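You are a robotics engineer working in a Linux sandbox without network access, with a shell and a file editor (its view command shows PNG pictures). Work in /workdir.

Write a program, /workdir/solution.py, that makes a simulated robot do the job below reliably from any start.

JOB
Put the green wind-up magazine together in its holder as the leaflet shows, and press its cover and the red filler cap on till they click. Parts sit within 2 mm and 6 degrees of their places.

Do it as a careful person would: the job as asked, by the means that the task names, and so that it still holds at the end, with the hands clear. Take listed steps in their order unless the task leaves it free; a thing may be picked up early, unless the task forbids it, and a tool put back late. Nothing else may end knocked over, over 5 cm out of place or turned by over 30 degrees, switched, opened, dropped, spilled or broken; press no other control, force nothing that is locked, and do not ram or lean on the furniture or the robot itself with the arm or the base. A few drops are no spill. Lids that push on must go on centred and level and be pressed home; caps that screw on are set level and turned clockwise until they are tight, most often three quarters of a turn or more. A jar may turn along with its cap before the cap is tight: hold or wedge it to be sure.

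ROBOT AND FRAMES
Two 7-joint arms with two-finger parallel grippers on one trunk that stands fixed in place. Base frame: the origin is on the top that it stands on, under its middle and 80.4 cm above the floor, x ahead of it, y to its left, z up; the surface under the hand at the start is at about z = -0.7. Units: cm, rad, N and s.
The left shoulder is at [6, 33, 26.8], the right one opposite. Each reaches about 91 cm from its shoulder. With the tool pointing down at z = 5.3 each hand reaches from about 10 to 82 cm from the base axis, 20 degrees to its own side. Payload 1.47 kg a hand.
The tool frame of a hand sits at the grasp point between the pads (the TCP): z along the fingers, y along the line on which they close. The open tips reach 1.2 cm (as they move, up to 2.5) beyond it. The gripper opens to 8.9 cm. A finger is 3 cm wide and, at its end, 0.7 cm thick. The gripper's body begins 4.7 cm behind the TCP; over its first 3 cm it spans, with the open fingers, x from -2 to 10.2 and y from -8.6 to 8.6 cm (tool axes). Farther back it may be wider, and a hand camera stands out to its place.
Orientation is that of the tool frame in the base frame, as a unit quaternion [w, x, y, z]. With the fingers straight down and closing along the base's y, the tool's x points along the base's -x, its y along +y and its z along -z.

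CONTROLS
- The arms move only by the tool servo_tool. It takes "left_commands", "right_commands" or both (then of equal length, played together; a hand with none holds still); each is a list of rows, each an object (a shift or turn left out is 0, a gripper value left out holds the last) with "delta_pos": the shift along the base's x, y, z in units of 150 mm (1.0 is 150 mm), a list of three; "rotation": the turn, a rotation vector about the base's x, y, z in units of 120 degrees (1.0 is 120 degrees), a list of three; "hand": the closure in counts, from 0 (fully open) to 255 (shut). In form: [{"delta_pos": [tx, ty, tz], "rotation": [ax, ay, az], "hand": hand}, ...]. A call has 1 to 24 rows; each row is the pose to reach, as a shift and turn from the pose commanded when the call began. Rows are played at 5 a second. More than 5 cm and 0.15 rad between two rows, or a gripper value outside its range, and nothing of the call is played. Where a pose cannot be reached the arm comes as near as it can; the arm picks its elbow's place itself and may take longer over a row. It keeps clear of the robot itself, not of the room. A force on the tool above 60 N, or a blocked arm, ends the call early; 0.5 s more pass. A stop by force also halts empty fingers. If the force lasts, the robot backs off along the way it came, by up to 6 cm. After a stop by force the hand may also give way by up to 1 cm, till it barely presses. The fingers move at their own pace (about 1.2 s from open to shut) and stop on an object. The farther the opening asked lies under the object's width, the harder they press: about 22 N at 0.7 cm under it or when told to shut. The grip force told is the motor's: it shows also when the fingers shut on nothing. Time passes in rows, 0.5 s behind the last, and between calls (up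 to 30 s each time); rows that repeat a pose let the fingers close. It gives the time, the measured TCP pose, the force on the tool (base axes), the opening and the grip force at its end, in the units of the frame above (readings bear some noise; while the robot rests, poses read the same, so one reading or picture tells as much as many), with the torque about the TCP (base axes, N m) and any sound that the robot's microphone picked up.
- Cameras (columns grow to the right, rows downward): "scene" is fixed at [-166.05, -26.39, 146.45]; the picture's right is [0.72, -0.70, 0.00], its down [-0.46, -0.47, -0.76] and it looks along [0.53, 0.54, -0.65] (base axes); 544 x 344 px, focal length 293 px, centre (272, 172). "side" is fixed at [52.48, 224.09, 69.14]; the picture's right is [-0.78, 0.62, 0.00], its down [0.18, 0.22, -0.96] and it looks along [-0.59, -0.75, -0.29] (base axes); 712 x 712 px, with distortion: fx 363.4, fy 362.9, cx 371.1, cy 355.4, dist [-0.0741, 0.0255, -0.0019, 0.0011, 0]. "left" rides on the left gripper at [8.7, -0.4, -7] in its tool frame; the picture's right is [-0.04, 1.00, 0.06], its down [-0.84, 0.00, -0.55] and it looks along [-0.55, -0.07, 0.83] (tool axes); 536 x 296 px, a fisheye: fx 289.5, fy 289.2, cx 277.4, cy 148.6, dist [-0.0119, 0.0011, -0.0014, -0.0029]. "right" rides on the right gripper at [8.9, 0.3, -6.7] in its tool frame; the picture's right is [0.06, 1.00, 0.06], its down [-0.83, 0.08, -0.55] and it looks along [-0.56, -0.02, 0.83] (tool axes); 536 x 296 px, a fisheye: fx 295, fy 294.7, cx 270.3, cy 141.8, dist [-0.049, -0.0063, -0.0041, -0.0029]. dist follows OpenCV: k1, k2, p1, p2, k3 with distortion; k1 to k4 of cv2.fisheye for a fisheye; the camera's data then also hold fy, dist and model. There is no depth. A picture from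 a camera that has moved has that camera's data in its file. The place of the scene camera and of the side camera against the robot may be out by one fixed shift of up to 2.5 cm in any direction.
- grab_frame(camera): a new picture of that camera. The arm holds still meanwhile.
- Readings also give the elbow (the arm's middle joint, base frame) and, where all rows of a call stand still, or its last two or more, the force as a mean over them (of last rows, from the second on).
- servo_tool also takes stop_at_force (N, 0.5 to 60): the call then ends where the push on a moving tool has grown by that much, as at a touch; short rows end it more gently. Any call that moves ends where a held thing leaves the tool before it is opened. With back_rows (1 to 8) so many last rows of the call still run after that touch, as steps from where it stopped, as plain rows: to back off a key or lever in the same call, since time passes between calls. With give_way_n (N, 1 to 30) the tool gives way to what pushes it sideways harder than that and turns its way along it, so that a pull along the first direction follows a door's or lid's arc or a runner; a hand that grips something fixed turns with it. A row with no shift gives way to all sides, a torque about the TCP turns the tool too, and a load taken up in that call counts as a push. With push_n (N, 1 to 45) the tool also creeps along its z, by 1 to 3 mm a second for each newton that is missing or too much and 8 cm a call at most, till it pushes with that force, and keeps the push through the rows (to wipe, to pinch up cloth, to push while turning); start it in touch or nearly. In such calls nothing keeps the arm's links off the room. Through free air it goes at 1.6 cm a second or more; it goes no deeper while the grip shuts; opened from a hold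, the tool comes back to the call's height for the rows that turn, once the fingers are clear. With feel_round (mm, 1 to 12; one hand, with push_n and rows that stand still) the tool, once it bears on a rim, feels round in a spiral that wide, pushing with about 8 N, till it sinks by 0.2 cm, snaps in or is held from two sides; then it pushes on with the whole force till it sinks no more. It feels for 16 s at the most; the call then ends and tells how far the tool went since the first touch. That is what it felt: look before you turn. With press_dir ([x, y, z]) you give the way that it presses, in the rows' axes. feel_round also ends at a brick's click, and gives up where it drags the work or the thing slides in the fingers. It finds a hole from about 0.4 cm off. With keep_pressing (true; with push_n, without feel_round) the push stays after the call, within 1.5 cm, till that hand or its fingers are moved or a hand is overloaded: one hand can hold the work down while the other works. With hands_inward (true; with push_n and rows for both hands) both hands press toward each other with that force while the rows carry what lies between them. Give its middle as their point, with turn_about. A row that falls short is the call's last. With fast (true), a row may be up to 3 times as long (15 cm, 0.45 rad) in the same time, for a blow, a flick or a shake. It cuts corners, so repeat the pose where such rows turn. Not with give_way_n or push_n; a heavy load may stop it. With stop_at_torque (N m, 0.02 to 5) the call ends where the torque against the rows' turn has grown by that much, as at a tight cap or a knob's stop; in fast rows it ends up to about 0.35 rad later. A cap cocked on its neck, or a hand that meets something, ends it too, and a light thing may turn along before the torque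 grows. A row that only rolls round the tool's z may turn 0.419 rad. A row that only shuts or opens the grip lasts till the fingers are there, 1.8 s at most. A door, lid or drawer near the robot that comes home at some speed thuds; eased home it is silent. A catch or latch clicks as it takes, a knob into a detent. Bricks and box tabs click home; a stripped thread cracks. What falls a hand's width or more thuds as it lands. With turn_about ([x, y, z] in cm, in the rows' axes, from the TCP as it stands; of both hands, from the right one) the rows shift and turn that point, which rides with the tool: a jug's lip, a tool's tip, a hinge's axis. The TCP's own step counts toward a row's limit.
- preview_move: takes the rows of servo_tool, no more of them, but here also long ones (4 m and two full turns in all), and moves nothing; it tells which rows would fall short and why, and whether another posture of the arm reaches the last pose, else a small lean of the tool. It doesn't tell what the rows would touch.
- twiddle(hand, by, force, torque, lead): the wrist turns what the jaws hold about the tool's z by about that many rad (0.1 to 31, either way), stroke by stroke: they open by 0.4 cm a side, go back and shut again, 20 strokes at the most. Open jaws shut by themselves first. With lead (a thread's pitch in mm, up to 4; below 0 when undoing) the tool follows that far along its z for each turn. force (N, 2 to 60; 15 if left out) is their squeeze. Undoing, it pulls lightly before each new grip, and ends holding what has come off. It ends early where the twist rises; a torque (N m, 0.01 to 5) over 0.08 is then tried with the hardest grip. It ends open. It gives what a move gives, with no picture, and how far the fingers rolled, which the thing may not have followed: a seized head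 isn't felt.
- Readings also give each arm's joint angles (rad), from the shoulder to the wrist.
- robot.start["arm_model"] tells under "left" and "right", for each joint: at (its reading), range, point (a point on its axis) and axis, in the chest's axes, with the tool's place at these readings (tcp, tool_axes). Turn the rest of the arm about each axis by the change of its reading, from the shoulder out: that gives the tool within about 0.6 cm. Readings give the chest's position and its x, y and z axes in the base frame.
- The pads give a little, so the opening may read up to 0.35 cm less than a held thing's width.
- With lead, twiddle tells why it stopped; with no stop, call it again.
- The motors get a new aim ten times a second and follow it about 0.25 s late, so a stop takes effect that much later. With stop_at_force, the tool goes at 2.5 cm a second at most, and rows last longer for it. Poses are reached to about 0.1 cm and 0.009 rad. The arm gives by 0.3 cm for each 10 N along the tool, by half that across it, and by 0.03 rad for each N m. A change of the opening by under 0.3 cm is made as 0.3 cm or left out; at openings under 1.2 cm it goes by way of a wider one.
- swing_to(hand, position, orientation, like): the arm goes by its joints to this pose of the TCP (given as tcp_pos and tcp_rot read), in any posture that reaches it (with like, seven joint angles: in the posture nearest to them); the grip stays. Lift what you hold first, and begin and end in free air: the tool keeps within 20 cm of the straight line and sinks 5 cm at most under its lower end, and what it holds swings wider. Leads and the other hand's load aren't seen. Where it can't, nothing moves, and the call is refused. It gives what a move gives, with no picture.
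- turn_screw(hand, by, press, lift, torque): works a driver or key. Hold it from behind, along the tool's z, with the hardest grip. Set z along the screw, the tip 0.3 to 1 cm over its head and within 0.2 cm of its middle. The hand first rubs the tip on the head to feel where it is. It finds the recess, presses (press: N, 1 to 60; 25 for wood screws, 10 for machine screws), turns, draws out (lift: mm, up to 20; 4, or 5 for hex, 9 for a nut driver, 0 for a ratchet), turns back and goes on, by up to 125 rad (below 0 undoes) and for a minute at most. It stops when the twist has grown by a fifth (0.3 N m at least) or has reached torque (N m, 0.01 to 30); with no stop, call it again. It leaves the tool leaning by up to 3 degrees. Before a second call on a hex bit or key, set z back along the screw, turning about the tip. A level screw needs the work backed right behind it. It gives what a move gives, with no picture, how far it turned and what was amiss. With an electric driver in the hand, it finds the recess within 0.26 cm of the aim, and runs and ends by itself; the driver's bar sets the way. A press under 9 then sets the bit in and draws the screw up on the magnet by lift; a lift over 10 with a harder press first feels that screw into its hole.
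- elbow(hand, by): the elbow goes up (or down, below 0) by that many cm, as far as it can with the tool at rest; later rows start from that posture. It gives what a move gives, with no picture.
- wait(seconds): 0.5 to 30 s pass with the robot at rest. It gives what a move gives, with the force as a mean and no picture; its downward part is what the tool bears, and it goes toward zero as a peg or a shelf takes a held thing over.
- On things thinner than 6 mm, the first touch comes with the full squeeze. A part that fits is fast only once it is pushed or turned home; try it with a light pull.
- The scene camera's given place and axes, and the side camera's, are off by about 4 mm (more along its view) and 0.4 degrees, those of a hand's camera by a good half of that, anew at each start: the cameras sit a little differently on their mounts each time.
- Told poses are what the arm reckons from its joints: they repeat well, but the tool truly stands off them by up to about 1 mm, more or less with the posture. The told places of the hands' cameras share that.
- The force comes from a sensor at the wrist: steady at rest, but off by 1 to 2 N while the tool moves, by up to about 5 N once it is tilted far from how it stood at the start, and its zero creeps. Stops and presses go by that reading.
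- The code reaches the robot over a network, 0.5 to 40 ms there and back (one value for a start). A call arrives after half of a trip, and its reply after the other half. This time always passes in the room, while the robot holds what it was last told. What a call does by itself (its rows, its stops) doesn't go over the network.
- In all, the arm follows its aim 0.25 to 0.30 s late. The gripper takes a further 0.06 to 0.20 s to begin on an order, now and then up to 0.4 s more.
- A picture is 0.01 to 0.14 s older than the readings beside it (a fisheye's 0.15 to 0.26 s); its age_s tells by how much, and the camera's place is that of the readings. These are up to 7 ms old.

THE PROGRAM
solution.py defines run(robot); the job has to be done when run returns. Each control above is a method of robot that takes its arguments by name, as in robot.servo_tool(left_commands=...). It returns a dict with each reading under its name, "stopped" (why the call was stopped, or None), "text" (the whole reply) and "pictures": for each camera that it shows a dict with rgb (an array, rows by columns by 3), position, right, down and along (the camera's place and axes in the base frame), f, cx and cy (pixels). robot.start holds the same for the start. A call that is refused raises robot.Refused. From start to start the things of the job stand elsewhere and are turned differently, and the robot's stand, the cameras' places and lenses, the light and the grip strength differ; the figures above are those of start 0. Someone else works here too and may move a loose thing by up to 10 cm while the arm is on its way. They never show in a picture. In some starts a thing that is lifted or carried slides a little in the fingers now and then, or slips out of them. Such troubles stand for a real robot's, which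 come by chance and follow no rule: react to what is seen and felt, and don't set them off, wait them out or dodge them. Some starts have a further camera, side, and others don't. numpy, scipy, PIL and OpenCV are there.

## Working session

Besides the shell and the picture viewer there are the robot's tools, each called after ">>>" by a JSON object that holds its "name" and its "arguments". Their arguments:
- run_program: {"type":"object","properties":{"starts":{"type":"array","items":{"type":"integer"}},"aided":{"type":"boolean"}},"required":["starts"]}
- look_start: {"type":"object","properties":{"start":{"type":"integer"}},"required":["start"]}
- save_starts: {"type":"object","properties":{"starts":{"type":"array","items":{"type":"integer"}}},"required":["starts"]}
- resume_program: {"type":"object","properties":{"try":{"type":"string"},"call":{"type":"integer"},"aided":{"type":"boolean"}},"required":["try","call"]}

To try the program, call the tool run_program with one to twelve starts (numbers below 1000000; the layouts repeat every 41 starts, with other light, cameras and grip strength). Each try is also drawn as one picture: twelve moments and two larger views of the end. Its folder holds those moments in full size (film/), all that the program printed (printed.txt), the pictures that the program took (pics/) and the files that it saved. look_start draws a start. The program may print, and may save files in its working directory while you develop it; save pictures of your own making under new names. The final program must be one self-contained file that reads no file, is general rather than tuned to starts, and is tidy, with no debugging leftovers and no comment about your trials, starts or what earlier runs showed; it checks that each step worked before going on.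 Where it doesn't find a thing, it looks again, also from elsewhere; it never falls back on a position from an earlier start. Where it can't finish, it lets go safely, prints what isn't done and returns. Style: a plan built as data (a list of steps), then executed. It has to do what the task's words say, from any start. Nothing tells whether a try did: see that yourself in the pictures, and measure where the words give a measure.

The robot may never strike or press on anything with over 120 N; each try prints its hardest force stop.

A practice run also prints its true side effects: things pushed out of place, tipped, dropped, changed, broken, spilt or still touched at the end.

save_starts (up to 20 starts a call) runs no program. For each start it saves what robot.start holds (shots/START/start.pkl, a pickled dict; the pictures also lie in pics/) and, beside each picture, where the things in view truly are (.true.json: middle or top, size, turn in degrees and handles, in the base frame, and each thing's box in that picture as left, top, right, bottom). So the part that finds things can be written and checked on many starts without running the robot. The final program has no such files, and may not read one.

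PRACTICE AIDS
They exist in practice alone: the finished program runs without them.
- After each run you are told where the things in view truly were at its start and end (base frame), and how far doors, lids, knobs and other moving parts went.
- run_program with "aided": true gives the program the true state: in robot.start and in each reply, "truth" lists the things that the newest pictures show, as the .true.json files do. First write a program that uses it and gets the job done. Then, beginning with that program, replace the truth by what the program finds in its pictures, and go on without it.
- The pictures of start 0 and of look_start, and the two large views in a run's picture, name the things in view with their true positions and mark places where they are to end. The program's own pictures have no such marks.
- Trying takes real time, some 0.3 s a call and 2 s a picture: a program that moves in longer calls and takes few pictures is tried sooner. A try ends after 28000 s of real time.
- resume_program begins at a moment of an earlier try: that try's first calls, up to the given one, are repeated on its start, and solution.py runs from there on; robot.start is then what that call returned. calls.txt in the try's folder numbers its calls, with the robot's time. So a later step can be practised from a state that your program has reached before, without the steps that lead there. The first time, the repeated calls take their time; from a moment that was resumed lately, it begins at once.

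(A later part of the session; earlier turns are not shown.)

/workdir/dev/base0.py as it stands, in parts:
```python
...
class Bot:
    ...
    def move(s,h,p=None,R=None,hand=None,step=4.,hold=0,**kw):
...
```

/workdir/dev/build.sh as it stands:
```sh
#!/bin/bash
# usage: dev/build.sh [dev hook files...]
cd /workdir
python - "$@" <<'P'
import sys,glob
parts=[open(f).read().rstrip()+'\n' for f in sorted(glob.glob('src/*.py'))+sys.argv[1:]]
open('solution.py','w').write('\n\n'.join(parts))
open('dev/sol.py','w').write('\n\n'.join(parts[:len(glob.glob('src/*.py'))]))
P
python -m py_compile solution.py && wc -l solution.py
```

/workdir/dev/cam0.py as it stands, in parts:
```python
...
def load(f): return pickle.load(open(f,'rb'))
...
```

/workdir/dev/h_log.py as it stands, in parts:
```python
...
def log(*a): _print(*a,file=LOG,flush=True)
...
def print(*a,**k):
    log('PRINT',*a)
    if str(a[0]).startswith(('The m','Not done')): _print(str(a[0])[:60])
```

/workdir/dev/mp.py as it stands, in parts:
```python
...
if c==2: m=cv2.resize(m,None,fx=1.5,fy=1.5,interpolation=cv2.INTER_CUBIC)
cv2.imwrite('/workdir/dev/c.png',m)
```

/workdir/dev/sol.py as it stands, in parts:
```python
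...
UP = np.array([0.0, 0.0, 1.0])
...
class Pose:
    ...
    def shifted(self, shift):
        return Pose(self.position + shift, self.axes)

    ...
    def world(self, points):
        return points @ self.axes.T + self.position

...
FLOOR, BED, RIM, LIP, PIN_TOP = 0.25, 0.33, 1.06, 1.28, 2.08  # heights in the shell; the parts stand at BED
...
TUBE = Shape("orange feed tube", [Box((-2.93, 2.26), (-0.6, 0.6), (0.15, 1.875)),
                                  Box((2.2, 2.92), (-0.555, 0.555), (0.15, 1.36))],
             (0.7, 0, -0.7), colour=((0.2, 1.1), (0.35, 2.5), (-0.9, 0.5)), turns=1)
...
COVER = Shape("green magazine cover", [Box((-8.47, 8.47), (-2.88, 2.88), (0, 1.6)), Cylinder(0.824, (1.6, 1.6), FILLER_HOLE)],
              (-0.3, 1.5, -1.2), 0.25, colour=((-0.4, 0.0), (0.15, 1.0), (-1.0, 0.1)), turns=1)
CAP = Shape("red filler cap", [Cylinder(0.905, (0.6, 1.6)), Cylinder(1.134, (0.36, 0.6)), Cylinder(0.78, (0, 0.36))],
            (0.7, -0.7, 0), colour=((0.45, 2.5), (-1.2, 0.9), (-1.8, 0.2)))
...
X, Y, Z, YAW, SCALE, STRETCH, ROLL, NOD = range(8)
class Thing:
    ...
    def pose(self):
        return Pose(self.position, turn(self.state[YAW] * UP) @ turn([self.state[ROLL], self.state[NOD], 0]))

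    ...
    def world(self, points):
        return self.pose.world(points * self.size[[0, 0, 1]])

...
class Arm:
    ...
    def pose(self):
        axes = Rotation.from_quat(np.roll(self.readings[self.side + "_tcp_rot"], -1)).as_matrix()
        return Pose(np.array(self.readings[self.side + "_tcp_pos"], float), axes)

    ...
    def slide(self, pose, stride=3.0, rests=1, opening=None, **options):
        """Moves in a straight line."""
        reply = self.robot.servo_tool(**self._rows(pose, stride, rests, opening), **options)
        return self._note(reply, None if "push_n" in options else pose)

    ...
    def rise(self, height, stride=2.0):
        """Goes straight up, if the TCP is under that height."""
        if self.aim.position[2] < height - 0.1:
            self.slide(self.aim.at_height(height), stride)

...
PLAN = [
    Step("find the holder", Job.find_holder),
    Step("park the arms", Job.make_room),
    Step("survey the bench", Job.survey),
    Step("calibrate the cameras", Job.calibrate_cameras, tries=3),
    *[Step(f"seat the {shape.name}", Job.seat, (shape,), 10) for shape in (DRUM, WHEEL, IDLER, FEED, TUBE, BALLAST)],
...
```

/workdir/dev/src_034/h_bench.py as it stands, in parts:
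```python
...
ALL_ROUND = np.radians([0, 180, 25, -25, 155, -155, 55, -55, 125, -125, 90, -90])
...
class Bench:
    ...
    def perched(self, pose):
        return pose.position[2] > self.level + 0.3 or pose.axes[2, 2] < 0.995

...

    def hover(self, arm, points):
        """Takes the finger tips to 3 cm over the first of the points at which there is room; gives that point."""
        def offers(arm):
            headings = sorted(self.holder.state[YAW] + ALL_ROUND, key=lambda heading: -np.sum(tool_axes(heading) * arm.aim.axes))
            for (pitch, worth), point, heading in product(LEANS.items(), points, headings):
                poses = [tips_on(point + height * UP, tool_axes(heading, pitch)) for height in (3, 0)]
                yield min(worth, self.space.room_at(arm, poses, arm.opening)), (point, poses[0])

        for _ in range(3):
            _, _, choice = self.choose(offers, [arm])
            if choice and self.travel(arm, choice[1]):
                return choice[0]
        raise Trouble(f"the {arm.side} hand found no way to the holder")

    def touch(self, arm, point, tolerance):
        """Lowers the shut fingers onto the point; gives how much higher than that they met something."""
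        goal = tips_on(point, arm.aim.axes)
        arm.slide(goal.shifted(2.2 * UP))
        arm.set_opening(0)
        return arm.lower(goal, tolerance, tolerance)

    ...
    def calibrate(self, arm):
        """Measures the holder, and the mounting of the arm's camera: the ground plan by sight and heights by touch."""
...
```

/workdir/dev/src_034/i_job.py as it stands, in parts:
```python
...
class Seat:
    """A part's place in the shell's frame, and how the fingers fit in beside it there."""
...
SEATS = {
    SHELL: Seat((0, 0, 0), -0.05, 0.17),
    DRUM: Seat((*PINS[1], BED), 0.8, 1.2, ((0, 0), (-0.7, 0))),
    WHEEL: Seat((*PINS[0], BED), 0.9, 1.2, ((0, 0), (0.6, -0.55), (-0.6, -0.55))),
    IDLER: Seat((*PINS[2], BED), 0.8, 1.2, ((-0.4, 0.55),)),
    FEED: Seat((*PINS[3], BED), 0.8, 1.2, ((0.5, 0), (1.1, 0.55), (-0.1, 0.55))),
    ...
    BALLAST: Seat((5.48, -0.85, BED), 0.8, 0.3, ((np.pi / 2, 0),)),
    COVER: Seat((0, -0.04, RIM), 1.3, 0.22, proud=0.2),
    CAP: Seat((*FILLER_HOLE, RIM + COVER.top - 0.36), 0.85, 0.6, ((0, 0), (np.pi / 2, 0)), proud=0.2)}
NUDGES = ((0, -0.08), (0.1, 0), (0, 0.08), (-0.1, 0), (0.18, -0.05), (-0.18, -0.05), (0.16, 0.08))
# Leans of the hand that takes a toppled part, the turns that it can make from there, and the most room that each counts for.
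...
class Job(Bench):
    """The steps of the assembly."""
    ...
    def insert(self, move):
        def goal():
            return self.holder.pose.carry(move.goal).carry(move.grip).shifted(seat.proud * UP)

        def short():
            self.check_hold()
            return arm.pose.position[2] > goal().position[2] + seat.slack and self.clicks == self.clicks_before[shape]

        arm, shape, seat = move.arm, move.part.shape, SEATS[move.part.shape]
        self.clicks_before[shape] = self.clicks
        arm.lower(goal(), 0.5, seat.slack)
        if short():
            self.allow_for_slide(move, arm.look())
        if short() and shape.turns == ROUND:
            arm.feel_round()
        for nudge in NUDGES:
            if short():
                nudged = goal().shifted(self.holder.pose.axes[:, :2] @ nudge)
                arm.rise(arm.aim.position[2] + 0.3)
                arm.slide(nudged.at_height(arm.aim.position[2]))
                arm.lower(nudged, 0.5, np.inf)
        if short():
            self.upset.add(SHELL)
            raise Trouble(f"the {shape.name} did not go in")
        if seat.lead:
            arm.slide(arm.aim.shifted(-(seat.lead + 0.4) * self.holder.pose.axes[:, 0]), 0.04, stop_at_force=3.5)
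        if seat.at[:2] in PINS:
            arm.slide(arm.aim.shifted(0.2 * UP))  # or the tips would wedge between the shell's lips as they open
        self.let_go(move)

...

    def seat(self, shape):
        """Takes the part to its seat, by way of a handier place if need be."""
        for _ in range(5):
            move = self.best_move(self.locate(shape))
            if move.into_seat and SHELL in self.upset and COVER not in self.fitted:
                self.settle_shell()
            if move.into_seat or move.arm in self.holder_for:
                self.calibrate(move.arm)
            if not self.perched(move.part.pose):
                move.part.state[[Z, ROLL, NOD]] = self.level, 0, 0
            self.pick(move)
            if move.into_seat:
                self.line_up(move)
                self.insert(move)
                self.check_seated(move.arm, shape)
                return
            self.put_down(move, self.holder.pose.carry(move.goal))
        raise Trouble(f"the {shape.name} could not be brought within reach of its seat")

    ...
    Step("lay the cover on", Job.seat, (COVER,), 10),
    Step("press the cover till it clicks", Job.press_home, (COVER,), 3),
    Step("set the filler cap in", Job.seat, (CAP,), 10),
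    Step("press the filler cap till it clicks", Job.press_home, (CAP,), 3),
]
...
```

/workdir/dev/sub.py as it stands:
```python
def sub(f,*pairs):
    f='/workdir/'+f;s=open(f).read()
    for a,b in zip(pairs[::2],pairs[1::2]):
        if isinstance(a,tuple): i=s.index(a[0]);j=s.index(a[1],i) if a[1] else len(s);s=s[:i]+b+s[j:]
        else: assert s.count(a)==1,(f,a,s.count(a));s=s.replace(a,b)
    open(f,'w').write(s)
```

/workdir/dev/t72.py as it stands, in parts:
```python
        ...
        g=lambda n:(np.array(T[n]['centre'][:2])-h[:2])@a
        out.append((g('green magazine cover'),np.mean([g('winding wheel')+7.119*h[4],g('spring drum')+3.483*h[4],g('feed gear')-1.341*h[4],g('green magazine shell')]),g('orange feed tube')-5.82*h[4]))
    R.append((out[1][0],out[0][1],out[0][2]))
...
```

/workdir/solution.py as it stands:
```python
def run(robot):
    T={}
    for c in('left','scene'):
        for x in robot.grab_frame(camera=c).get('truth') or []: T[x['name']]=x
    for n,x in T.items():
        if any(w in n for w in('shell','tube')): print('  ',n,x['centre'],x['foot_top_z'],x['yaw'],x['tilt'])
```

```bash
cd /workdir && sed -n 1,84p src/a_head.py | grep -v "^$" | head -90; for r in 1027 1030; do awk '/===== seat the spring/,/===== seat the wind/' runs/036_start$r/log.txt | grep -v "^find_part" | sed "s/{'stopped.*/STOP/; s/green magazine //g; s/'stop_at_force'/f/; s/F \[[^]]*\]//" | grep -B12 -A12 "no way to carry\|not where it" | cut -c1-150 | head -44; echo; done
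```

```text
"""Assembles the green wind-up magazine in its holder.
The hand cameras survey the bench, are calibrated on the holder, and measure
every part by fitting its edges. Lengths are in cm, angles in rad, forces in N.
"""
from dataclasses import dataclass
from functools import cached_property
from itertools import chain, islice, product
import cv2
import numpy as np
from scipy import ndimage
from scipy.spatial.transform import Rotation
UP = np.array([0.0, 0.0, 1.0])
COMPASS = np.array([[np.cos(angle), np.sin(angle)] for angle in np.radians(np.arange(0, 360, 5))])
FULL_OPENING = 8.88
class Trouble(Exception):
    """A step did not work."""
def turn(vector):
    """The matrix of a rotation vector."""
    return cv2.Rodrigues(np.asarray(vector, float))[0]
def turn_between(start, end):
    return Rotation.from_matrix(end @ start.T).as_rotvec()
def wrap(angle):
    return (angle + np.pi) % (2 * np.pi) - np.pi
def unit(vectors):
    return vectors / (np.linalg.norm(vectors, axis=-1, keepdims=True) + 1e-12)
def tool_axes(heading, pitch=0.0):
    """Fingers down, the camera's side toward `heading` and raised by `pitch`."""
    return turn([0, 0, heading]) @ turn([0, -pitch, 0]) @ np.diag([1.0, -1.0, -1.0])
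def tip_reach(opening):
    """How far the finger tips stand beyond the TCP; they swing on 5.5 cm links."""
    return np.sqrt(5.5 ** 2 - (opening / 2 - 0.89) ** 2) - 3.0
@dataclass
class Pose:
    position: np.ndarray
    axes: np.ndarray
    def shifted(self, shift):
        return Pose(self.position + shift, self.axes)
    def at_height(self, z):
        return Pose(np.r_[self.position[:2], z], self.axes)
    def turned(self, angle):
        """Turned about the vertical through its origin."""
        return Pose(self.position, turn(angle * UP) @ self.axes)
    def world(self, points):
        return points @ self.axes.T + self.position
    def local(self, points):
        return (points - self.position) @ self.axes
    def carry(self, inner):
        """The pose that `inner`, given in this frame, has outside it."""
        return Pose(self.world(inner.position), self.axes @ inner.axes)
    def inverse(self):
        return Pose(self.local(np.zeros(3)), self.axes.T)
    def backed_off(self, distance):
        return self.shifted(-distance * self.axes[:, 2])
    def apart(self, other):
        """The distance to another pose, with a radian counted as 10 cm."""
        return np.linalg.norm(self.position - other.position) + 7 * np.linalg.norm(self.axes - other.axes)
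support sight_part spring drum 0.55 true 0.15,-0.06,0.03 (0.0s)
  #130 t220.2 servo r [20.86, 35.23, 5.8]  w 4.61 0.1 {f: 6} 
  #132 pic 025_drum
support sight_part spring drum 0.51 true 0.14,-0.06,0.03 (0.0s)
  #133 t222.5 servo r [20.51, 35.5, 4.89]  w 4.61 0.1 {f: 6} 
  #134 t226.1 servo r [19.67, 35.94, 3.19]  w 4.61 0.1 {f: 3.5} 
lower pick 0.03 xy [-0.009 -0.034] (0.0s)
  #135 t227.9 servo r [19.68, 35.95, 3.15]  w 3.2 27.8  
  #136 t229.7 servo r [19.68, 35.97, 7.14]  w 3.2 27.7  
route right [42. 30.  7.] room 0.8 n3 (0.3s)
  #137 t231.0 swing r [19.71, 35.99, 12.22]  w 3.2 27.9  
REFUSED swing_to it found no way there; nothing moved
PRINT Trying to seat the spring drum: there is no way to carry the spring drum.
route right [19. 33.  7.] room 0.7 n1 (0.0s)
  #138 t232.2 swing r [19.36, 32.76, 7.22]  w 3.2 28.1  
  #139 t237.4 servo r [19.35, 32.81, 3.08]  w 3.2 27.8 {f: 3.5} STOP
lower put_down -0.08 xy [-0.002  0.052] (0.0s)
  #140 t239.0 servo r [19.35, 32.81, 3.08]  w 4.67 0.1  
  #141 t240.7 servo r [19.33, 32.78, 7.16]  w 4.67 0.0  
  #142 t241.9 servo r [20.75, 31.79, 10.32]  w 4.67 0.1  
route right [22. 30. 36.] room 1.8 n3 (0.0s)
  #143 t243.7 swing r [25.15, 22.17, 18.77]  w 4.67 0.1  
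  #144 t245.4 swing r [29.51, 25.06, 27.25]  w 4.67 0.0  
REFUSED swing_to it found no way there; nothing moved
  #145 t246.7 swing r [25.56, 27.55, 31.12]  w 4.67 0.2  
--
  #154 pic 026_drum
best_move spring drum left seat=False room 2.7 pitch -0.48  (12.6s)
  #155 t276.6 servo l [22.36, 33.49, 27.42]  w 4.61 0.0  
  #156 t278.1 swing l [31.29, 30.07, 23.4]  w 4.56 0.0  
  #157 t279.7 swing l [35.45, 34.06, 19.41]  w 4.61 0.1  
  #158 t281.4 swing l [31.25, 37.41, 15.31]  w 4.56 0.0  
  #159 t282.9 swing l [23.42, 33.11, 11.36]  w 4.61 0.1  
  #161 pic 027_drum
support sight_part spring drum 0.56 true -0.11,-0.07,-0.04 (0.0s)
  #162 t287.3 servo l [20.73, 33.31, 6.02]  w 4.56 0.1 {f: 6} 
  #164 pic 028_drum
support sight_part spring drum 0.03 true 5.40,-4.77,-0.03 (0.0s)
PRINT Trying to seat the spring drum: the spring drum is not where it was seen.
  #165 t289.8 servo l [20.8, 33.32, 10.91]  w 4.61 0.1  
  #166 t291.4 swing l [28.26, 27.05, 15.09]  w 4.61 0.1  
  #167 t293.1 swing l [33.36, 29.04, 19.21]  w 4.61 0.0  
  #168 t294.7 swing l [30.32, 33.05, 23.34]  w 4.61 0.0  
  #169 t296.3 swing l [21.19, 30.46, 27.57]  w 4.61 0.1  

  #127 pic 022_drum
best_move spring drum right seat=False room 2.9 pitch -0.48  (1.8s)
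  #128 t198.6 servo r [31.12, 32.18, 18.21]  w 4.88 0.0  
  #129 t199.7 swing r [27.19, 24.75, 16.41]  w 4.88 0.0  
  #130 t201.6 swing r [28.69, 21.4, 14.47]  w 4.88 0.0  
  #131 t202.7 swing r [30.75, 24.37, 12.59]  w 4.88 0.1  
  #132 t204.0 swing r [27.99, 31.87, 10.73]  w 4.88 0.0  
  #134 pic 023_drum
support sight_part spring drum 0.57 true -0.02,-0.15,-0.01 (0.0s)
  #135 t208.4 servo r [29.77, 34.66, 5.54]  w 4.88 0.1 {f: 6} 
  #137 pic 024_drum
support sight_part spring drum -0.01 true -3.83,-4.65,-0.01 (0.0s)
PRINT Trying to seat the spring drum: the spring drum is not where it was seen.
  #138 t211.0 servo r [29.8, 34.7, 10.31]  w 4.88 0.1  
  #139 t212.3 swing r [32.25, 26.53, 12.29]  w 4.88 0.0  
  #140 t213.4 swing r [29.93, 22.95, 14.29]  w 4.88 0.0  
  #141 t214.7 swing r [27.95, 25.74, 16.24]  w 4.88 0.1  
  #142 t215.7 swing r [31.37, 32.62, 18.21]  w 4.88 0.1  
  #143 t217.5 servo r [31.41, 32.61, 18.25]  w 8.88 0.1  
  #145 pic 025_drum
best_move spring drum right seat=False room 3.1 pitch -0.25  (2.6s)
  #146 t223.5 servo r [31.41, 32.61, 18.25]  w 4.88 0.1  
  #147 t226.2 swing r [40.02, 27.87, 16.02]  w 4.88 0.0  
  #148 t228.3 swing r [31.89, 22.23, 13.7]  w 4.88 0.0  
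  #149 t230.6 swing r [26.88, 29.4, 11.38]  w 4.88 0.0  
```

```bash
cd /workdir && cat > dev/e1.py <<'E'
import sys;sys.path.insert(0,'/workdir/dev')
from sub import sub
sub('src/h_bench.py','def hover(self, arm, points):','def hover(self, arm, points, angles=ALL_ROUND):',
 'headings = sorted(self.holder.state[YAW] + ALL_ROUND, key','headings = sorted(self.holder.state[YAW] + angles, key')
sub('src/i_job.py','COVER: Seat((0, -0.04, RIM)','COVER: Seat((0.05, -0.04, RIM)',
 'self.holder.pose.axes[:, 0]), 0.04, stop_at_force=3.5)','self.holder.pose.axes[:, 0]), 0.04, stop_at_force=6)',
 '''    def seat(self, shape):
''','''    def push_tube_back(self, arm):
        """Pushes on the nozzle with the edge of the shut fingers: a tube that has crept out stands in the cover's way."""
        outward = self.holder.pose.axes[:, 0]
        point = self.fitted[TUBE].world(np.array([3.7, 0, 0.8])) + 1.5 * outward
        self.hover(arm, [point + UP], ALL_ROUND[:2])
        if self.touch(arm, point, 0.15) < 0.15:
            arm.slide(arm.aim.shifted(-2 * outward), 0.1, stop_at_force=5)
            arm.slide(arm.aim.shifted(0.5 * outward))
        arm.rise(point[2] + 7)

    def seat(self, shape):
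''',
 '''                self.calibrate(move.arm)
            if not self.perched(move.part.pose):''','''                self.calibrate(move.arm)
            if move.into_seat and shape is COVER and shape in self.clicks_before:  # it has been on before
                self.push_tube_back(move.arm)
            if not self.perched(move.part.pose):''')
E
python dev/e1.py; cat > dev/h_tube.py <<'E'
_seat=Job.seat
def seat(s,shape):
    if shape is not TUBE: return _seat(s,shape)
    old=SEATS[TUBE];out=[.2,.3,.4][int(abs(s.holder.state[0])*10)%3];log('TUBE OUT',out);SEATS[TUBE]=Seat((5.82+out,1.75,BED),.95,.3)
    try: _seat(s,shape)
    finally: SEATS[TUBE]=old
    s.fitted[TUBE].state[:3]=s.shell.world(np.array(old.at))
Job.seat=seat
E
dev/build.sh dev/h_log.py dev/h_tube.py
```

```text
2137 solution.py
```

>>> {"name": "run_program", "arguments": {"starts": [1025,1029,1033,1032], "aided": true}}

```text
start 1025: the program ran to its end; ended at 747 s after 463 calls; force stops 0; side effects: none; picture: runs/039_start1025/film.png
truly, at the start (base frame, cm): winding wheel middle [22.8, 42.6, 0.3], turned 41.0 degrees; spring drum middle [42.0, -11.4, 0.3], turned 115.0 degrees; idler gear middle [15.8, 14.8, 0.3], turned -50.0 degrees; feed gear middle [18.0, 22.6, 0.3], turned -149.0 degrees; orange feed tube middle [33.7, -20.6, 0.3], turned -168.0 degrees; ballast weight middle [28.0, 26.7, 0.3], turned -146.0 degrees; green magazine cover middle [43.5, 10.9, 0.1], turned -63.0 degrees; red filler cap middle [29.6, -5.3, 0.1], turned -64.0 degrees; magazine leaflet middle [65.5, 4.7, 13.7], turned -92.0 degrees; green magazine shell middle [28.9, 9.5, 1.3], turned -94.0 degrees; wooden roof middle [20.1, 55.5, 1.3], turned -14.0 degrees
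truly, at the end (base frame, cm): winding wheel middle [29.4, 16.7, 1.5], turned -51.0 degrees; spring drum middle [29.2, 13.0, 1.5], turned 141.0 degrees; idler gear middle [27.8, 10.3, 1.5], turned -53.0 degrees; feed gear middle [28.8, 8.1, 1.5], turned 99.0 degrees; orange feed tube middle [30.3, 3.3, 1.5], turned -93.0 degrees; ballast weight middle [27.7, 4.0, 1.5], turned -93.0 degrees; green magazine cover middle [28.9, 9.5, 2.1], turned -94.0 degrees; red filler cap middle [28.4, 4.2, 3.3], turned -53.0 degrees
The magazine is assembled.

start 1029: the program ran to its end; ended at 644 s after 403 calls; force stops 0; side effects: none; picture: runs/039_start1029/film.png
truly, at the start (base frame, cm): winding wheel middle [47.1, -10.5, 0.1], turned 171.0 degrees; spring drum middle [43.3, 4.2, 0.1], turned -96.0 degrees; idler gear middle [17.3, -11.4, 0.1], turned 158.0 degrees; feed gear middle [50.0, -4.5, 0.1], turned -116.0 degrees; orange feed tube middle [27.5, 17.0, 0.1], turned 46.0 degrees; ballast weight middle [10.8, 0.1, 0.1], turned -154.0 degrees; green magazine cover middle [37.7, -0.4, -0.1], turned -24.0 degrees; red filler cap middle [39.5, 8.2, -0.1], turned -154.0 degrees; yellow pellet bottle middle [22.9, -28.0, 6.3], turned 46.0 degrees; green magazine shell middle [27.7, -7.0, 1.0], turned -48.0 degrees; magazine leaflet middle [54.8, 16.1, 12.7], turned -47.0 degrees; brass thumb nut middle [58.0, -40.8, 4.2], turned -48.0 degrees; grey loader cover middle [62.7, -45.3, 3.0], turned -48.0 degrees; black crank middle [63.5, -46.2, 4.8], turned -48.0 degrees; blue loader body middle [63.1, -45.8, 2.6], turned -48.0 degrees; brass thumb nut middle [66.8, -50.4, 4.2], turned -48.0 degrees
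truly, at the end (base frame, cm): winding wheel middle [22.9, -1.8, 1.2], turned -162.0 degrees; spring drum middle [25.4, -4.5, 1.2], turned -68.0 degrees; idler gear middle [26.3, -7.3, 1.2], turned 35.0 degrees; feed gear middle [28.6, -8.1, 1.2], turned -1.0 degrees; orange feed tube middle [33.0, -10.3, 1.2], turned -48.0 degrees; ballast weight middle [30.7, -11.7, 1.2], turned 132.0 degrees; green magazine cover middle [27.7, -7.1, 1.8], turned -48.0 degrees; red filler cap middle [31.0, -11.0, 3.0], turned -7.0 degrees
The magazine is assembled.

start 1033: the program ran to its end; ended at 619 s after 399 calls; force stops 0; side effects: none; picture: runs/039_start1033/film.png
truly, at the start (base frame, cm): winding wheel middle [30.7, 18.9, 0.6], turned -60.0 degrees; spring drum middle [41.9, 22.3, 0.6], turned -23.0 degrees; idler gear middle [36.7, 18.2, 0.6], turned 100.0 degrees; feed gear middle [33.9, -18.4, 0.6], turned 173.0 degrees; orange feed tube middle [50.7, -1.0, 0.6], turned 110.0 degrees; ballast weight middle [10.5, 7.3, 0.6], turned 131.0 degrees; green magazine cover middle [41.1, 4.1, 0.4], turned -98.0 degrees; red filler cap middle [17.6, 10.9, 0.4], turned -74.0 degrees; yellow pellet bottle middle [49.1, -23.5, 6.7], turned -11.0 degrees; magazine leaflet middle [65.2, 10.2, 13.5], turned -92.0 degrees; green magazine shell middle [30.2, 6.3, 1.5], turned -91.0 degrees; brass thumb nut middle [29.0, -40.9, 4.7], turned -91.0 degrees
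truly, at the end (base frame, cm): spring drum middle [30.3, 9.7, 1.7], turned -53.0 degrees; feed gear middle [30.2, 5.0, 1.7], turned -170.0 degrees; orange feed tube middle [31.9, 0.4, 1.7], turned -91.0 degrees; green magazine cover middle [30.2, 6.3, 2.3], turned -91.0 degrees; red filler cap middle [30.0, 1.2, 3.5], turned -60.0 degrees
The magazine is assembled.

start 1032: the program ran to its end; ended at 769 s after 474 calls; force stops 0; side effects: none; picture: runs/039_start1032/film.png
truly, at the start (base frame, cm): winding wheel middle [42.3, 45.3, 0.6], turned -80.0 degrees; spring drum middle [7.5, 59.8, 0.6], turned -143.0 degrees; idler gear middle [16.4, 34.5, 0.6], turned -109.0 degrees; feed gear middle [37.2, 53.7, 0.6], turned 70.0 degrees; orange feed tube middle [30.1, 23.8, 0.6], turned 62.0 degrees; ballast weight middle [16.8, 13.3, 0.6], turned 65.0 degrees; green magazine cover middle [27.1, 70.1, 0.5], turned -19.0 degrees; red filler cap middle [21.3, 24.0, 0.5], turned 15.0 degrees; yellow pellet bottle middle [39.9, 14.5, 6.8], turned 25.0 degrees; loader leaflet middle [64.2, -10.6, 14.4], turned -88.0 degrees; brass thumb nut middle [28.0, -4.8, 5.2], turned -88.0 degrees; black crank middle [28.8, -13.2, 5.9], turned -88.0 degrees; grey loader cover middle [28.7, -12.0, 3.9], turned -88.0 degrees; blue loader body middle [28.8, -12.6, 3.4], turned -88.0 degrees; brass thumb nut middle [28.6, -19.1, 5.2], turned -88.0 degrees; wooden roof middle [6.9, 86.4, 1.7], turned 7.0 degrees
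truly, at the end (base frame, cm): winding wheel middle [26.4, 50.2, 1.9], turned 56.0 degrees; spring drum middle [26.5, 46.2, 1.9], turned 143.0 degrees; feed gear middle [26.7, 41.0, 1.9], turned 105.0 degrees; orange feed tube middle [28.8, 36.1, 1.9], turned -88.0 degrees; green magazine cover middle [26.7, 42.5, 2.5], turned -88.0 degrees; red filler cap middle [26.7, 36.9, 3.8], turned 77.0 degrees
The magazine is assembled.
```

```bash
cd /workdir; for r in 1025 1029 1033 1032; do echo $r; awk '/===== seat the orange/,/===== set the filler/' runs/039_start$r/log.txt | grep -E "TUBE OUT|lower insert|RESULT|PRINT|heard|lower touch|=====" | sed "s/{'stopped.*/STOP/; s/green magazine //g; s/(0.0s)//; s/.*heard/heard/; s/xy \[[^]]*\]//" | cut -c1-70 | tr '\n' '|'; echo; done
```

```text
1025
===== seat the orange feed tube #304|lower insert -0.01  |lower touch 0.04  |RESULT true 0.07,0.04,0.09 yaw -1|===== seat the ballast weight #340|lower insert 0.00  |lower touch 0.06  |RESULT true -0.03,0.02,0.09 yaw 1|===== lay the cover on #374|lower insert -0.03  |lower touch -0.01  |RESULT true -0.04,0.12,0.19 yaw 0|===== press the cover till it clicks #408|lower touch 0.19  |heard': 'snap'}|lower touch 0.07  |RESULT true -0.04,0.12,0.09 yaw -1|===== set the filler cap in #416|
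1029
===== seat the orange feed tube #216|lower insert 0.66  |lower insert 0.03  |lower touch 0.04  |RESULT true 0.05,-0.05,0.07 yaw -0|===== seat the ballast weight #260|lower insert 0.03  |lower touch 0.04  |RESULT true 0.12,0.02,0.07 yaw -0|===== lay the cover on #315|lower insert -0.02  |lower touch -0.04  |RESULT true 0.08,0.14,0.19 yaw -0|===== press the cover till it clicks #351|lower touch 0.16  |heard': 'snap'}|lower touch 0.05  |RESULT true 0.02,0.07,-0.01 yaw 1|===== set the filler cap in #359|
1033
===== seat the orange feed tube #215|lower insert 0.04  |lower touch 0.04  |RESULT true -0.09,0.07,-0.05 yaw 0|===== seat the ballast weight #278|lower insert 0.03  |lower touch 0.04  |RESULT true -0.03,-0.01,-0.04 yaw 0|===== lay the cover on #311|lower insert -0.10  |lower touch -0.00  |RESULT true -0.15,-0.04,0.17 yaw 0|===== press the cover till it clicks #346|lower touch 0.20  |heard': 'snap'}|lower touch 0.08  |RESULT true -0.16,0.06,-0.03 yaw 0|===== set the filler cap in #354|
1032
===== seat the orange feed tube #281|lower insert 0.05  |lower touch 0.01  |RESULT true 0.02,-0.02,0.00 yaw -0|===== seat the ballast weight #321|lower insert 0.02  |lower touch 0.01  |RESULT true -0.01,0.06,0.00 yaw -0|===== lay the cover on #384|lower insert -0.05  |lower touch -0.03  |RESULT true -0.03,0.02,0.15 yaw -0|===== press the cover till it clicks #421|lower touch 0.17  |heard': 'snap'}|lower touch 0.06  |RESULT true -0.13,0.12,0.05 yaw -0|===== set the filler cap in #429|
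```

```bash
cd /workdir && cat >> dev/h_tube.py <<'E'
for st in PLAN:
    if st.action is _seat: st.action=seat
E
dev/build.sh dev/h_log.py dev/h_tube.py
```

```text
2139 solution.py
```

>>> {"name": "run_program", "arguments": {"starts": [1025,1029,1033], "aided": true}}

```text
start 1025: the program ran to its end; ended at 980 s after 570 calls; force stops 0; side effects: none; picture: runs/040_start1025/film.png
truly, at the start (base frame, cm): winding wheel middle [22.8, 42.6, 0.3], turned 41.0 degrees; spring drum middle [42.0, -11.4, 0.3], turned 115.0 degrees; idler gear middle [15.8, 14.8, 0.3], turned -50.0 degrees; feed gear middle [18.0, 22.6, 0.3], turned -149.0 degrees; orange feed tube middle [33.7, -20.6, 0.3], turned -168.0 degrees; ballast weight middle [28.0, 26.7, 0.3], turned -146.0 degrees; green magazine cover middle [43.5, 10.9, 0.1], turned -63.0 degrees; red filler cap middle [29.6, -5.3, 0.1], turned -64.0 degrees; magazine leaflet middle [65.5, 4.7, 13.7], turned -92.0 degrees; green magazine shell middle [28.9, 9.5, 1.3], turned -94.0 degrees; wooden roof middle [20.1, 55.5, 1.3], turned -14.0 degrees
truly, at the end (base frame, cm): winding wheel middle [29.3, 16.8, 1.5], turned -50.0 degrees; spring drum middle [29.1, 13.1, 1.5], turned 141.0 degrees; idler gear middle [27.8, 10.4, 1.5], turned -46.0 degrees; feed gear middle [28.8, 8.1, 1.5], turned 102.0 degrees; orange feed tube middle [30.3, 3.4, 1.5], turned -93.0 degrees; ballast weight middle [27.7, 4.0, 1.5], turned -93.0 degrees; green magazine cover middle [28.9, 9.5, 2.1], turned -93.0 degrees; red filler cap middle [28.4, 4.2, 3.3], turned -53.0 degrees
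The magazine is assembled.

start 1029: the program ran to its end; ended at 902 s after 548 calls; force stops 0; side effects: none; picture: runs/040_start1029/film.png
truly, at the start (base frame, cm): winding wheel middle [47.1, -10.5, 0.1], turned 171.0 degrees; spring drum middle [43.3, 4.2, 0.1], turned -96.0 degrees; idler gear middle [17.3, -11.4, 0.1], turned 158.0 degrees; feed gear middle [50.0, -4.5, 0.1], turned -116.0 degrees; orange feed tube middle [27.5, 17.0, 0.1], turned 46.0 degrees; ballast weight middle [10.8, 0.1, 0.1], turned -154.0 degrees; green magazine cover middle [37.7, -0.4, -0.1], turned -24.0 degrees; red filler cap middle [39.5, 8.2, -0.1], turned -154.0 degrees; yellow pellet bottle middle [22.9, -28.0, 6.3], turned 46.0 degrees; green magazine shell middle [27.7, -7.0, 1.0], turned -48.0 degrees; magazine leaflet middle [54.8, 16.1, 12.7], turned -47.0 degrees; brass thumb nut middle [58.0, -40.8, 4.2], turned -48.0 degrees; grey loader cover middle [62.7, -45.3, 3.0], turned -48.0 degrees; black crank middle [63.5, -46.2, 4.8], turned -48.0 degrees; blue loader body middle [63.1, -45.8, 2.6], turned -48.0 degrees; brass thumb nut middle [66.8, -50.4, 4.2], turned -48.0 degrees
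truly, at the end (base frame, cm): winding wheel middle [22.8, -1.8, 1.2], turned -153.0 degrees; spring drum middle [25.3, -4.4, 1.2], turned -68.0 degrees; idler gear middle [26.3, -7.2, 1.2], turned 35.0 degrees; feed gear middle [28.6, -8.0, 1.2], turned 0.0 degrees; orange feed tube middle [33.0, -10.1, 1.2], turned -47.0 degrees; ballast weight middle [30.8, -11.6, 1.2], turned 132.0 degrees; green magazine cover middle [35.1, -0.4, -0.1], turned -48.0 degrees; red filler cap middle [39.5, 8.2, -0.1], turned -154.0 degrees
Not done: press the cover till it clicks; set the filler cap

start 1033: the program ran to its end; ended at 823 s after 500 calls; force stops 0; side effects: none; picture: runs/040_start1033/film.png
truly, at the start (base frame, cm): winding wheel middle [30.7, 18.9, 0.6], turned -60.0 degrees; spring drum middle [41.9, 22.3, 0.6], turned -23.0 degrees; idler gear middle [36.7, 18.2, 0.6], turned 100.0 degrees; feed gear middle [33.9, -18.4, 0.6], turned 173.0 degrees; orange feed tube middle [50.7, -1.0, 0.6], turned 110.0 degrees; ballast weight middle [10.5, 7.3, 0.6], turned 131.0 degrees; green magazine cover middle [41.1, 4.1, 0.4], turned -98.0 degrees; red filler cap middle [17.6, 10.9, 0.4], turned -74.0 degrees; yellow pellet bottle middle [49.1, -23.5, 6.7], turned -11.0 degrees; magazine leaflet middle [65.2, 10.2, 13.5], turned -92.0 degrees; green magazine shell middle [30.2, 6.3, 1.5], turned -91.0 degrees; brass thumb nut middle [29.0, -40.9, 4.7], turned -91.0 degrees
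truly, at the end (base frame, cm): spring drum middle [30.3, 9.7, 1.7], turned -53.0 degrees; feed gear middle [30.2, 4.9, 1.7], turned -171.0 degrees; orange feed tube middle [31.8, 0.4, 1.7], turned -91.0 degrees; green magazine cover middle [30.2, 6.3, 2.3], turned -91.0 degrees; red filler cap middle [30.0, 1.2, 3.5], turned -63.0 degrees
The magazine is assembled.
```

```bash
cd /workdir; for r in 1025 1029 1033; do echo $r; awk '/===== seat the orange/,/===== set the filler/' runs/040_start$r/log.txt | grep -E "TUBE OUT|lower insert|RESULT|PRINT|heard|lower touch|=====|force': 5" | sed "s/{'stopped.*/STOP/; s/green magazine //g; s/(0.0s)//; s/.*heard/heard/; s/xy \[[^]]*\]//; s/lower //" | cut -c1-120 | tr '\n' '|'; echo; done
```

```text
1025
===== seat the orange feed tube #309|TUBE OUT 0.3|insert -0.00  |touch 0.04  |RESULT true 0.23,0.07,0.09 yaw 0|===== seat the ballast weight #344|insert -0.00  |touch 0.02  |RESULT true -0.04,-0.08,0.09 yaw 0|===== lay the cover on #378|insert 0.15  |touch 0.11  |RESULT true -0.00,0.15,0.08 yaw 0 TILT 1|===== press the cover till it clicks #412|touch 0.31  |touch 0.32  |touch 0.31  |touch 0.29  |PRINT Trying to press the cover till it clicks: the cover did not click.|touch -0.16  |  #488 t843.9 servo r [30.06, -1.03, 3.54] F [-0.4, -1.0, -0.3] w 0.0 21.7 {'stop_at_force': 5} STOP|insert -0.05  |touch -0.03  |touch 0.21  |heard': 'snap'}|touch 0.06  |RESULT true -0.05,0.07,0.08 yaw -1|===== set the filler cap in #524|
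1029
===== seat the orange feed tube #216|TUBE OUT 0.3|insert 0.03  |touch 0.03  |RESULT true 0.31,0.02,0.04 yaw -0|===== seat the ballast weight #253|insert 0.02  |touch 0.05  |RESULT true 0.06,0.01,0.05 yaw 0|===== lay the cover on #308|insert 0.15  |touch 0.08  |RESULT true 0.04,0.05,0.08 yaw -0 TILT 1|===== press the cover till it clicks #344|touch 0.30  |touch 0.29  |touch 0.27  |touch 0.28  |PRINT Trying to press the cover till it clicks: the cover did not click.|touch -0.11  |  #418 t718.3 servo r [35.87, -13.35, 3.44] F [0.7, -0.6, 0.4] w 0.0 19.1 {'stop_at_force': 5} STOP|insert 0.41  |insert 0.53  |insert 0.46  |insert 0.46  |insert 0.50  |insert 0.49  |insert 0.54  |insert 0.46  |PRINT Trying to press the cover till it clicks: the cover did not go in.|touch -0.14  |  #493 t825.8 servo r [35.85, -13.36, 3.37] F [0.7, -0.4, 0.4] w 0.0 20.1 {'stop_at_force': 5} STOP|insert 0.40  |insert 0.47  |insert 0.46  |insert 0.45  |insert 0.46  |insert 0.46  |insert 0.48  |insert 0.43  |PRINT Trying to press the cover till it clicks: the cover did not go in.|PRINT Not done: press the cover till it clicks; set the filler cap in; press the filler cap till it clicks.|
1033
===== seat the orange feed tube #215|TUBE OUT 0.4|insert 0.02  |touch 0.01  |RESULT true 0.30,-0.06,-0.05 yaw 0|===== seat the ballast weight #277|insert 0.01  |touch 0.00  |RESULT true -0.04,0.01,-0.06 yaw 0|===== lay the cover on #309|insert 0.00  |touch 0.10  |RESULT true -0.14,-0.03,0.05 yaw 0 TILT 1|===== press the cover till it clicks #345|touch 0.26  |touch 0.25  |touch 0.27  |touch 0.26  |PRINT Trying to press the cover till it clicks: the cover did not click.|touch -0.19  |  #418 t694.1 servo l [31.75, -3.87, 3.94] F [-0.5, -0.8, 0.0] w 0.0 21.8 {'stop_at_force': 5} STOP|insert -0.11  |touch -0.04  |touch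 0.13  |heard': 'snap'}|touch 0.03  |RESULT true -0.05,-0.03,-0.05 yaw 0|===== set the filler cap in #455|
```

```bash
cd /workdir; cat > dev/t73.py <<'E'
import glob,pickle,numpy as np,re,sys
np.set_printoptions(precision=2,suppress=True,linewidth=200)
for d in sys.argv[1:]:
    print(d)
    for f in sorted(glob.glob(f'/workdir/runs/{d}/*_cover.pkl')):
        x=pickle.load(open(f,'rb'));T=x['T'];h=x['things']['holder'];A=np.array([[np.cos(h[3]),np.sin(h[3])],[-np.sin(h[3]),np.cos(h[3])]])
        if not x['grip']: continue
        g=lambda n:A@(np.array(T[n]['centre'][:2])-h[:2])/h[4]
        c=T['green magazine cover']
        if np.abs(g('green magazine cover')).max()>1: continue
        print(f[-13:-4],'hyaw %.1f'%np.degrees(h[3]),'cover',g('green magazine cover'),c['yaw'],c['tilt'],c['foot_top_z'],'shell',g('green magazine shell'),T['green magazine shell']['yaw'],T['green magazine shell']['foot_top_z'],'wheel',g('winding wheel')+(7.119,0),'tube',g('orange feed tube')-(5.82,1.75),T['orange feed tube']['tilt'],'bal',g('ballast weight')-(5.48,-.85))
E
python dev/t73.py 040_start1029 036_start1024; awk '/===== press the cover/,0' runs/040_start1029/log.txt | grep -A42 "force': 5" | sed "s/{'stopped.*/STOP/; s/green magazine //g; s/'stop_at_force'/f/" | cut -c1-130 | sed -n '14,43p'
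```

```text
040_start1029
079_cover hyaw -48.1 cover [ 0.05 -0.07] -48.0 0 [1.5, 3.1] shell [0.04 0.07] -48.0 [0.1, 2.0] wheel [-0.02  0.04] tube [0.02 0.12] 2 bal [0.01 0.07]
089_cover hyaw -48.0 cover [ 0.2  -0.05] -47.0 0 [1.6, 3.1] shell [0.05 0.09] -47.0 [0.1, 2.0] wheel [-0.01  0.07] tube [0.1  0.21] 5 bal [0.01 0.08]
036_start1024
073_cover hyaw -86.7 cover [ 0.01 -0.08] -87.0 1 [1.9, 3.6] shell [0.02 0.02] -86.0 [0.6, 2.5] wheel [ 0.04 -0.04] tube [0.07 0.01] 4 bal [-0.02  0.08]
  #430 t736.4 servo r [35.1, -0.26, 1.63] F [0.3, 0.2, 0.4] w 5.76 24.2  
  #432 pic 077_cover
measure_grip [-0.004 -0.019 -0.018] w 0.02 (0.0s)
  #433 t739.1 servo r [35.06, -0.31, 5.58] F [0.1, 0.2, -0.5] w 5.76 24.5  
  #434 t740.2 swing r [27.46, -5.03, 5.65] F [0.3, 0.3, -0.3] w 5.76 24.3  
  #435 t741.3 swing r [20.66, -10.6, 5.62] F [0.4, 0.1, -0.2] w 5.76 24.5  
  #437 pic 078_cover
 inhand true 0.02,0.03,0.03 yaw 0
sight_holder [ 0.007 -0.045 -0.001 -0.001] (0.1s)
  #438 t744.9 servo r [27.67, -7.13, 5.55] F [0.1, 0.0, -0.2] w 5.76 24.6  
  #439 t748.1 servo r [27.64, -7.09, 4.05] F [0.3, 0.1, 1.2] w 5.76 24.3 {f: 3.5} STOP
  #440 t749.4 servo r [27.69, -7.06, 4.02] F [0.0, 0.3, 1.0] w 5.76 24.7 {f: 3.5} STOP
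lower insert 0.41 xy [0.073 0.038] (0.0s)
  #442 pic 079_cover
 inhand true 0.01,0.05,0.16 yaw 0
  #443 t751.4 servo r [27.59, -7.06, 4.3] F [0.1, 0.2, -0.1] w 5.76 24.7  
  #444 t752.4 servo r [27.52, -7.2, 4.27] F [0.2, 0.2, -0.1] w 5.76 24.3  
  #445 t753.8 servo r [27.58, -7.2, 4.14] F [0.0, -0.1, 0.6] w 5.76 24.8 {f: 3.5} STOP
lower insert 0.53 xy [ 0.022 -0.048] (0.0s)
  #446 t754.8 servo r [27.52, -7.14, 4.43] F [0.1, 0.2, -0.4] w 5.76 24.3  
  #447 t755.7 servo r [27.57, -7.2, 4.38] F [0.2, 0.1, -0.2] w 5.76 24.4  
  #448 t757.3 servo r [27.7, -7.13, 4.07] F [0.4, 0.4, 1.7] w 5.76 24.3 {f: 3.5} STOP
lower insert 0.46 xy [0.016 0.043] (0.0s)
  #449 t758.3 servo r [27.57, -7.11, 4.38] F [0.2, 0.2, -0.3] w 5.76 24.6  
  #450 t759.3 servo r [27.57, -7.11, 4.35] F [0.1, 0.3, -0.1] w 5.76 24.2  
  #451 t760.9 servo r [27.66, -7.01, 4.07] F [0.4, 0.1, 1.7] w 5.76 25.0 {f: 3.5} STOP
lower insert 0.46 xy [-0.017  0.035] (0.0s)
  #452 t761.8 servo r [27.54, -7.01, 4.33] F [0.0, 0.3, -0.2] w 5.76 24.4  
  #453 t762.8 servo r [27.47, -7.08, 4.3] F [0.0, 0.1, -0.3] w 5.76 24.8  
  #454 t764.2 servo r [27.5, -7.06, 4.11] F [0.1, 0.2, 1.5] w 5.76 24.2 {f: 3.5} STOP
```

```bash
cd /workdir; cat > dev/t74.py <<'E'
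import glob,pickle,numpy as np,re
np.set_printoptions(precision=3,suppress=True,linewidth=200)
R=[]
for d in sorted(glob.glob('/workdir/runs/0[1234][0-9]_*')):
    n=d.split('/')[3]
    if n[:3]<'017' or not glob.glob(d+'/log.txt'): continue
    t=open(d+'/log.txt').read()
    for part in('lay the cover','seat the orange','seat the ballast'):
        m=re.search('===== '+part+'(.*?)=====',t,re.S)
        if m:
            v=re.findall(r'lower insert (\S+)',m.group(1))
            if len(v)>1: print(part[-5:],n.replace('_start',':'),' '.join(v[:9]).replace('0.','.'),end=' | ')
    F=sorted(glob.glob(d+'/*_cover.pkl'));C=sorted(glob.glob(d+'/*_cap.pkl'))
    if len(F)<3 or not C or n[:3]<'024': continue
    out=[]
    for f in F[-2],F[-1],C[-1]:
        x=pickle.load(open(f,'rb'));T=x['T']
        if f==F[-2]: h=x['things']['holder'];a=np.array([-np.sin(h[3]),np.cos(h[3])])
        g=lambda n:(np.array(T[n]['centre'][:2])-h[:2])@a
        out.append((g('green magazine cover'),np.mean([g('winding wheel'),g('spring drum'),g('feed gear'),g('green magazine shell')]),g('orange feed tube')-1.75*h[4]))
    R.append((out[0][1],out[0][2],out[1][0],out[1][1],out[2][0],out[2][1]))
R=np.array(R);print('\nshell0 tube0 cover1 shell1 cover2 shell2',len(R),R.mean(0),R.std(0))
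E
python dev/t74.py
```

```text
cover 018:74 .37 .41 .02 | range 018:76 .05 .04 -.01 | range 019:85 .05 .08 .05 .03 .71 .69 .07 .04 .05 | cover 019:87 .35 .23 .12 .83 .93 .11 | range 019:87 .04 .04 .01 .02 .02 .71 .73 .02 .04 | llast 019:87 -.01 -.00 | cover 019:91 .44 -.09 | range 019:91 .02 .01 .01 .05 -.01 -.02 .03 | range 019:92 -.00 .04 .06 .02 .01 .28 .06 .02 | cover 019:96 .36 .21 | range 019:96 .01 -.01 .01 | cover 020:128 .41 -.14 | cover 020:131 .31 .29 -.05 | cover 020:136 .80 .36 -.01 | cover 020:142 .92 .92 .95 .23 .25 .22 .85 .23 -.02 | cover 020:154 .69 .78 1.03 .77 .77 .99 .78 1.01 -.06 | cover 022:185 .33 -.02 | cover 023:192 .35 .44 .47 .45 .20 | cover 024:246 .39 .44 .39 -.05 | cover 024:258 .30 .43 .03 -.06 | cover 024:271 .66 .35 -.01 | cover 024:272 .48 .54 .53 -.05 | range 024:282 .68 .03 | cover 025:288 .38 -.06 | llast 025:290 .06 .03 .04 | cover 026:306 .35 .19 | cover 026:309 .32 .04 | cover 026:311 .38 .00 | range 027:319 .55 .54 .57 .55 .19 .34 .54 .63 .50 | cover 027:320 .59 .03 .29 -.10 | range 027:320 .50 .49 .51 .52 .53 .51 .52 .48 .51 | cover 027:322 .07 -.05 | range 027:322 .01 .06 | range 028:319 .72 .06 | cover 028:320 .30 .41 .38 -.06 | cover 028:321 .94 1.06 .55 .17 .11 .88 .57 .47 -.06 | range 028:321 .75 .03 | cover 030:1010 .36 .49 .51 -.20 | range 032:1012 .79 .19 | cover 036:1024 .67 .75 .70 .35 .39 .59 .45 .34 -.06 | range 039:1029 .66 .03 | 
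shell0 tube0 cover1 shell1 cover2 shell2 60 [ 0.005 -0.025 -0.02  -0.014 -0.006 -0.006] [0.058 0.071 0.068 0.052 0.056 0.056]
```

```bash
cd /workdir && cat > dev/e1.py <<'E'
import sys;sys.path.insert(0,'/workdir/dev')
from sub import sub
sub('src/i_job.py','COVER: Seat((0.05, -0.04, RIM)','COVER: Seat((0.05, -0.02, RIM)',
 'NUDGES = ((0, -0.08), (0.1, 0), (0, 0.08), (-0.1, 0), (0.18, -0.05), (-0.18, -0.05), (0.16, 0.08))',
 'NUDGES = ((0, -0.08), (0, 0.08), (0.1, 0), (-0.1, 0), (0, 0.16), (0, -0.16), (0.18, -0.05), (-0.18, -0.05), (0.16, 0.08))',
 'Job.press_home, (COVER,), 3)','Job.press_home, (COVER,), 6)','Job.press_home, (CAP,), 3)','Job.press_home, (CAP,), 6)')
E
python dev/e1.py; dev/build.sh dev/h_log.py dev/h_tube.py
```

```text
2139 solution.py
```

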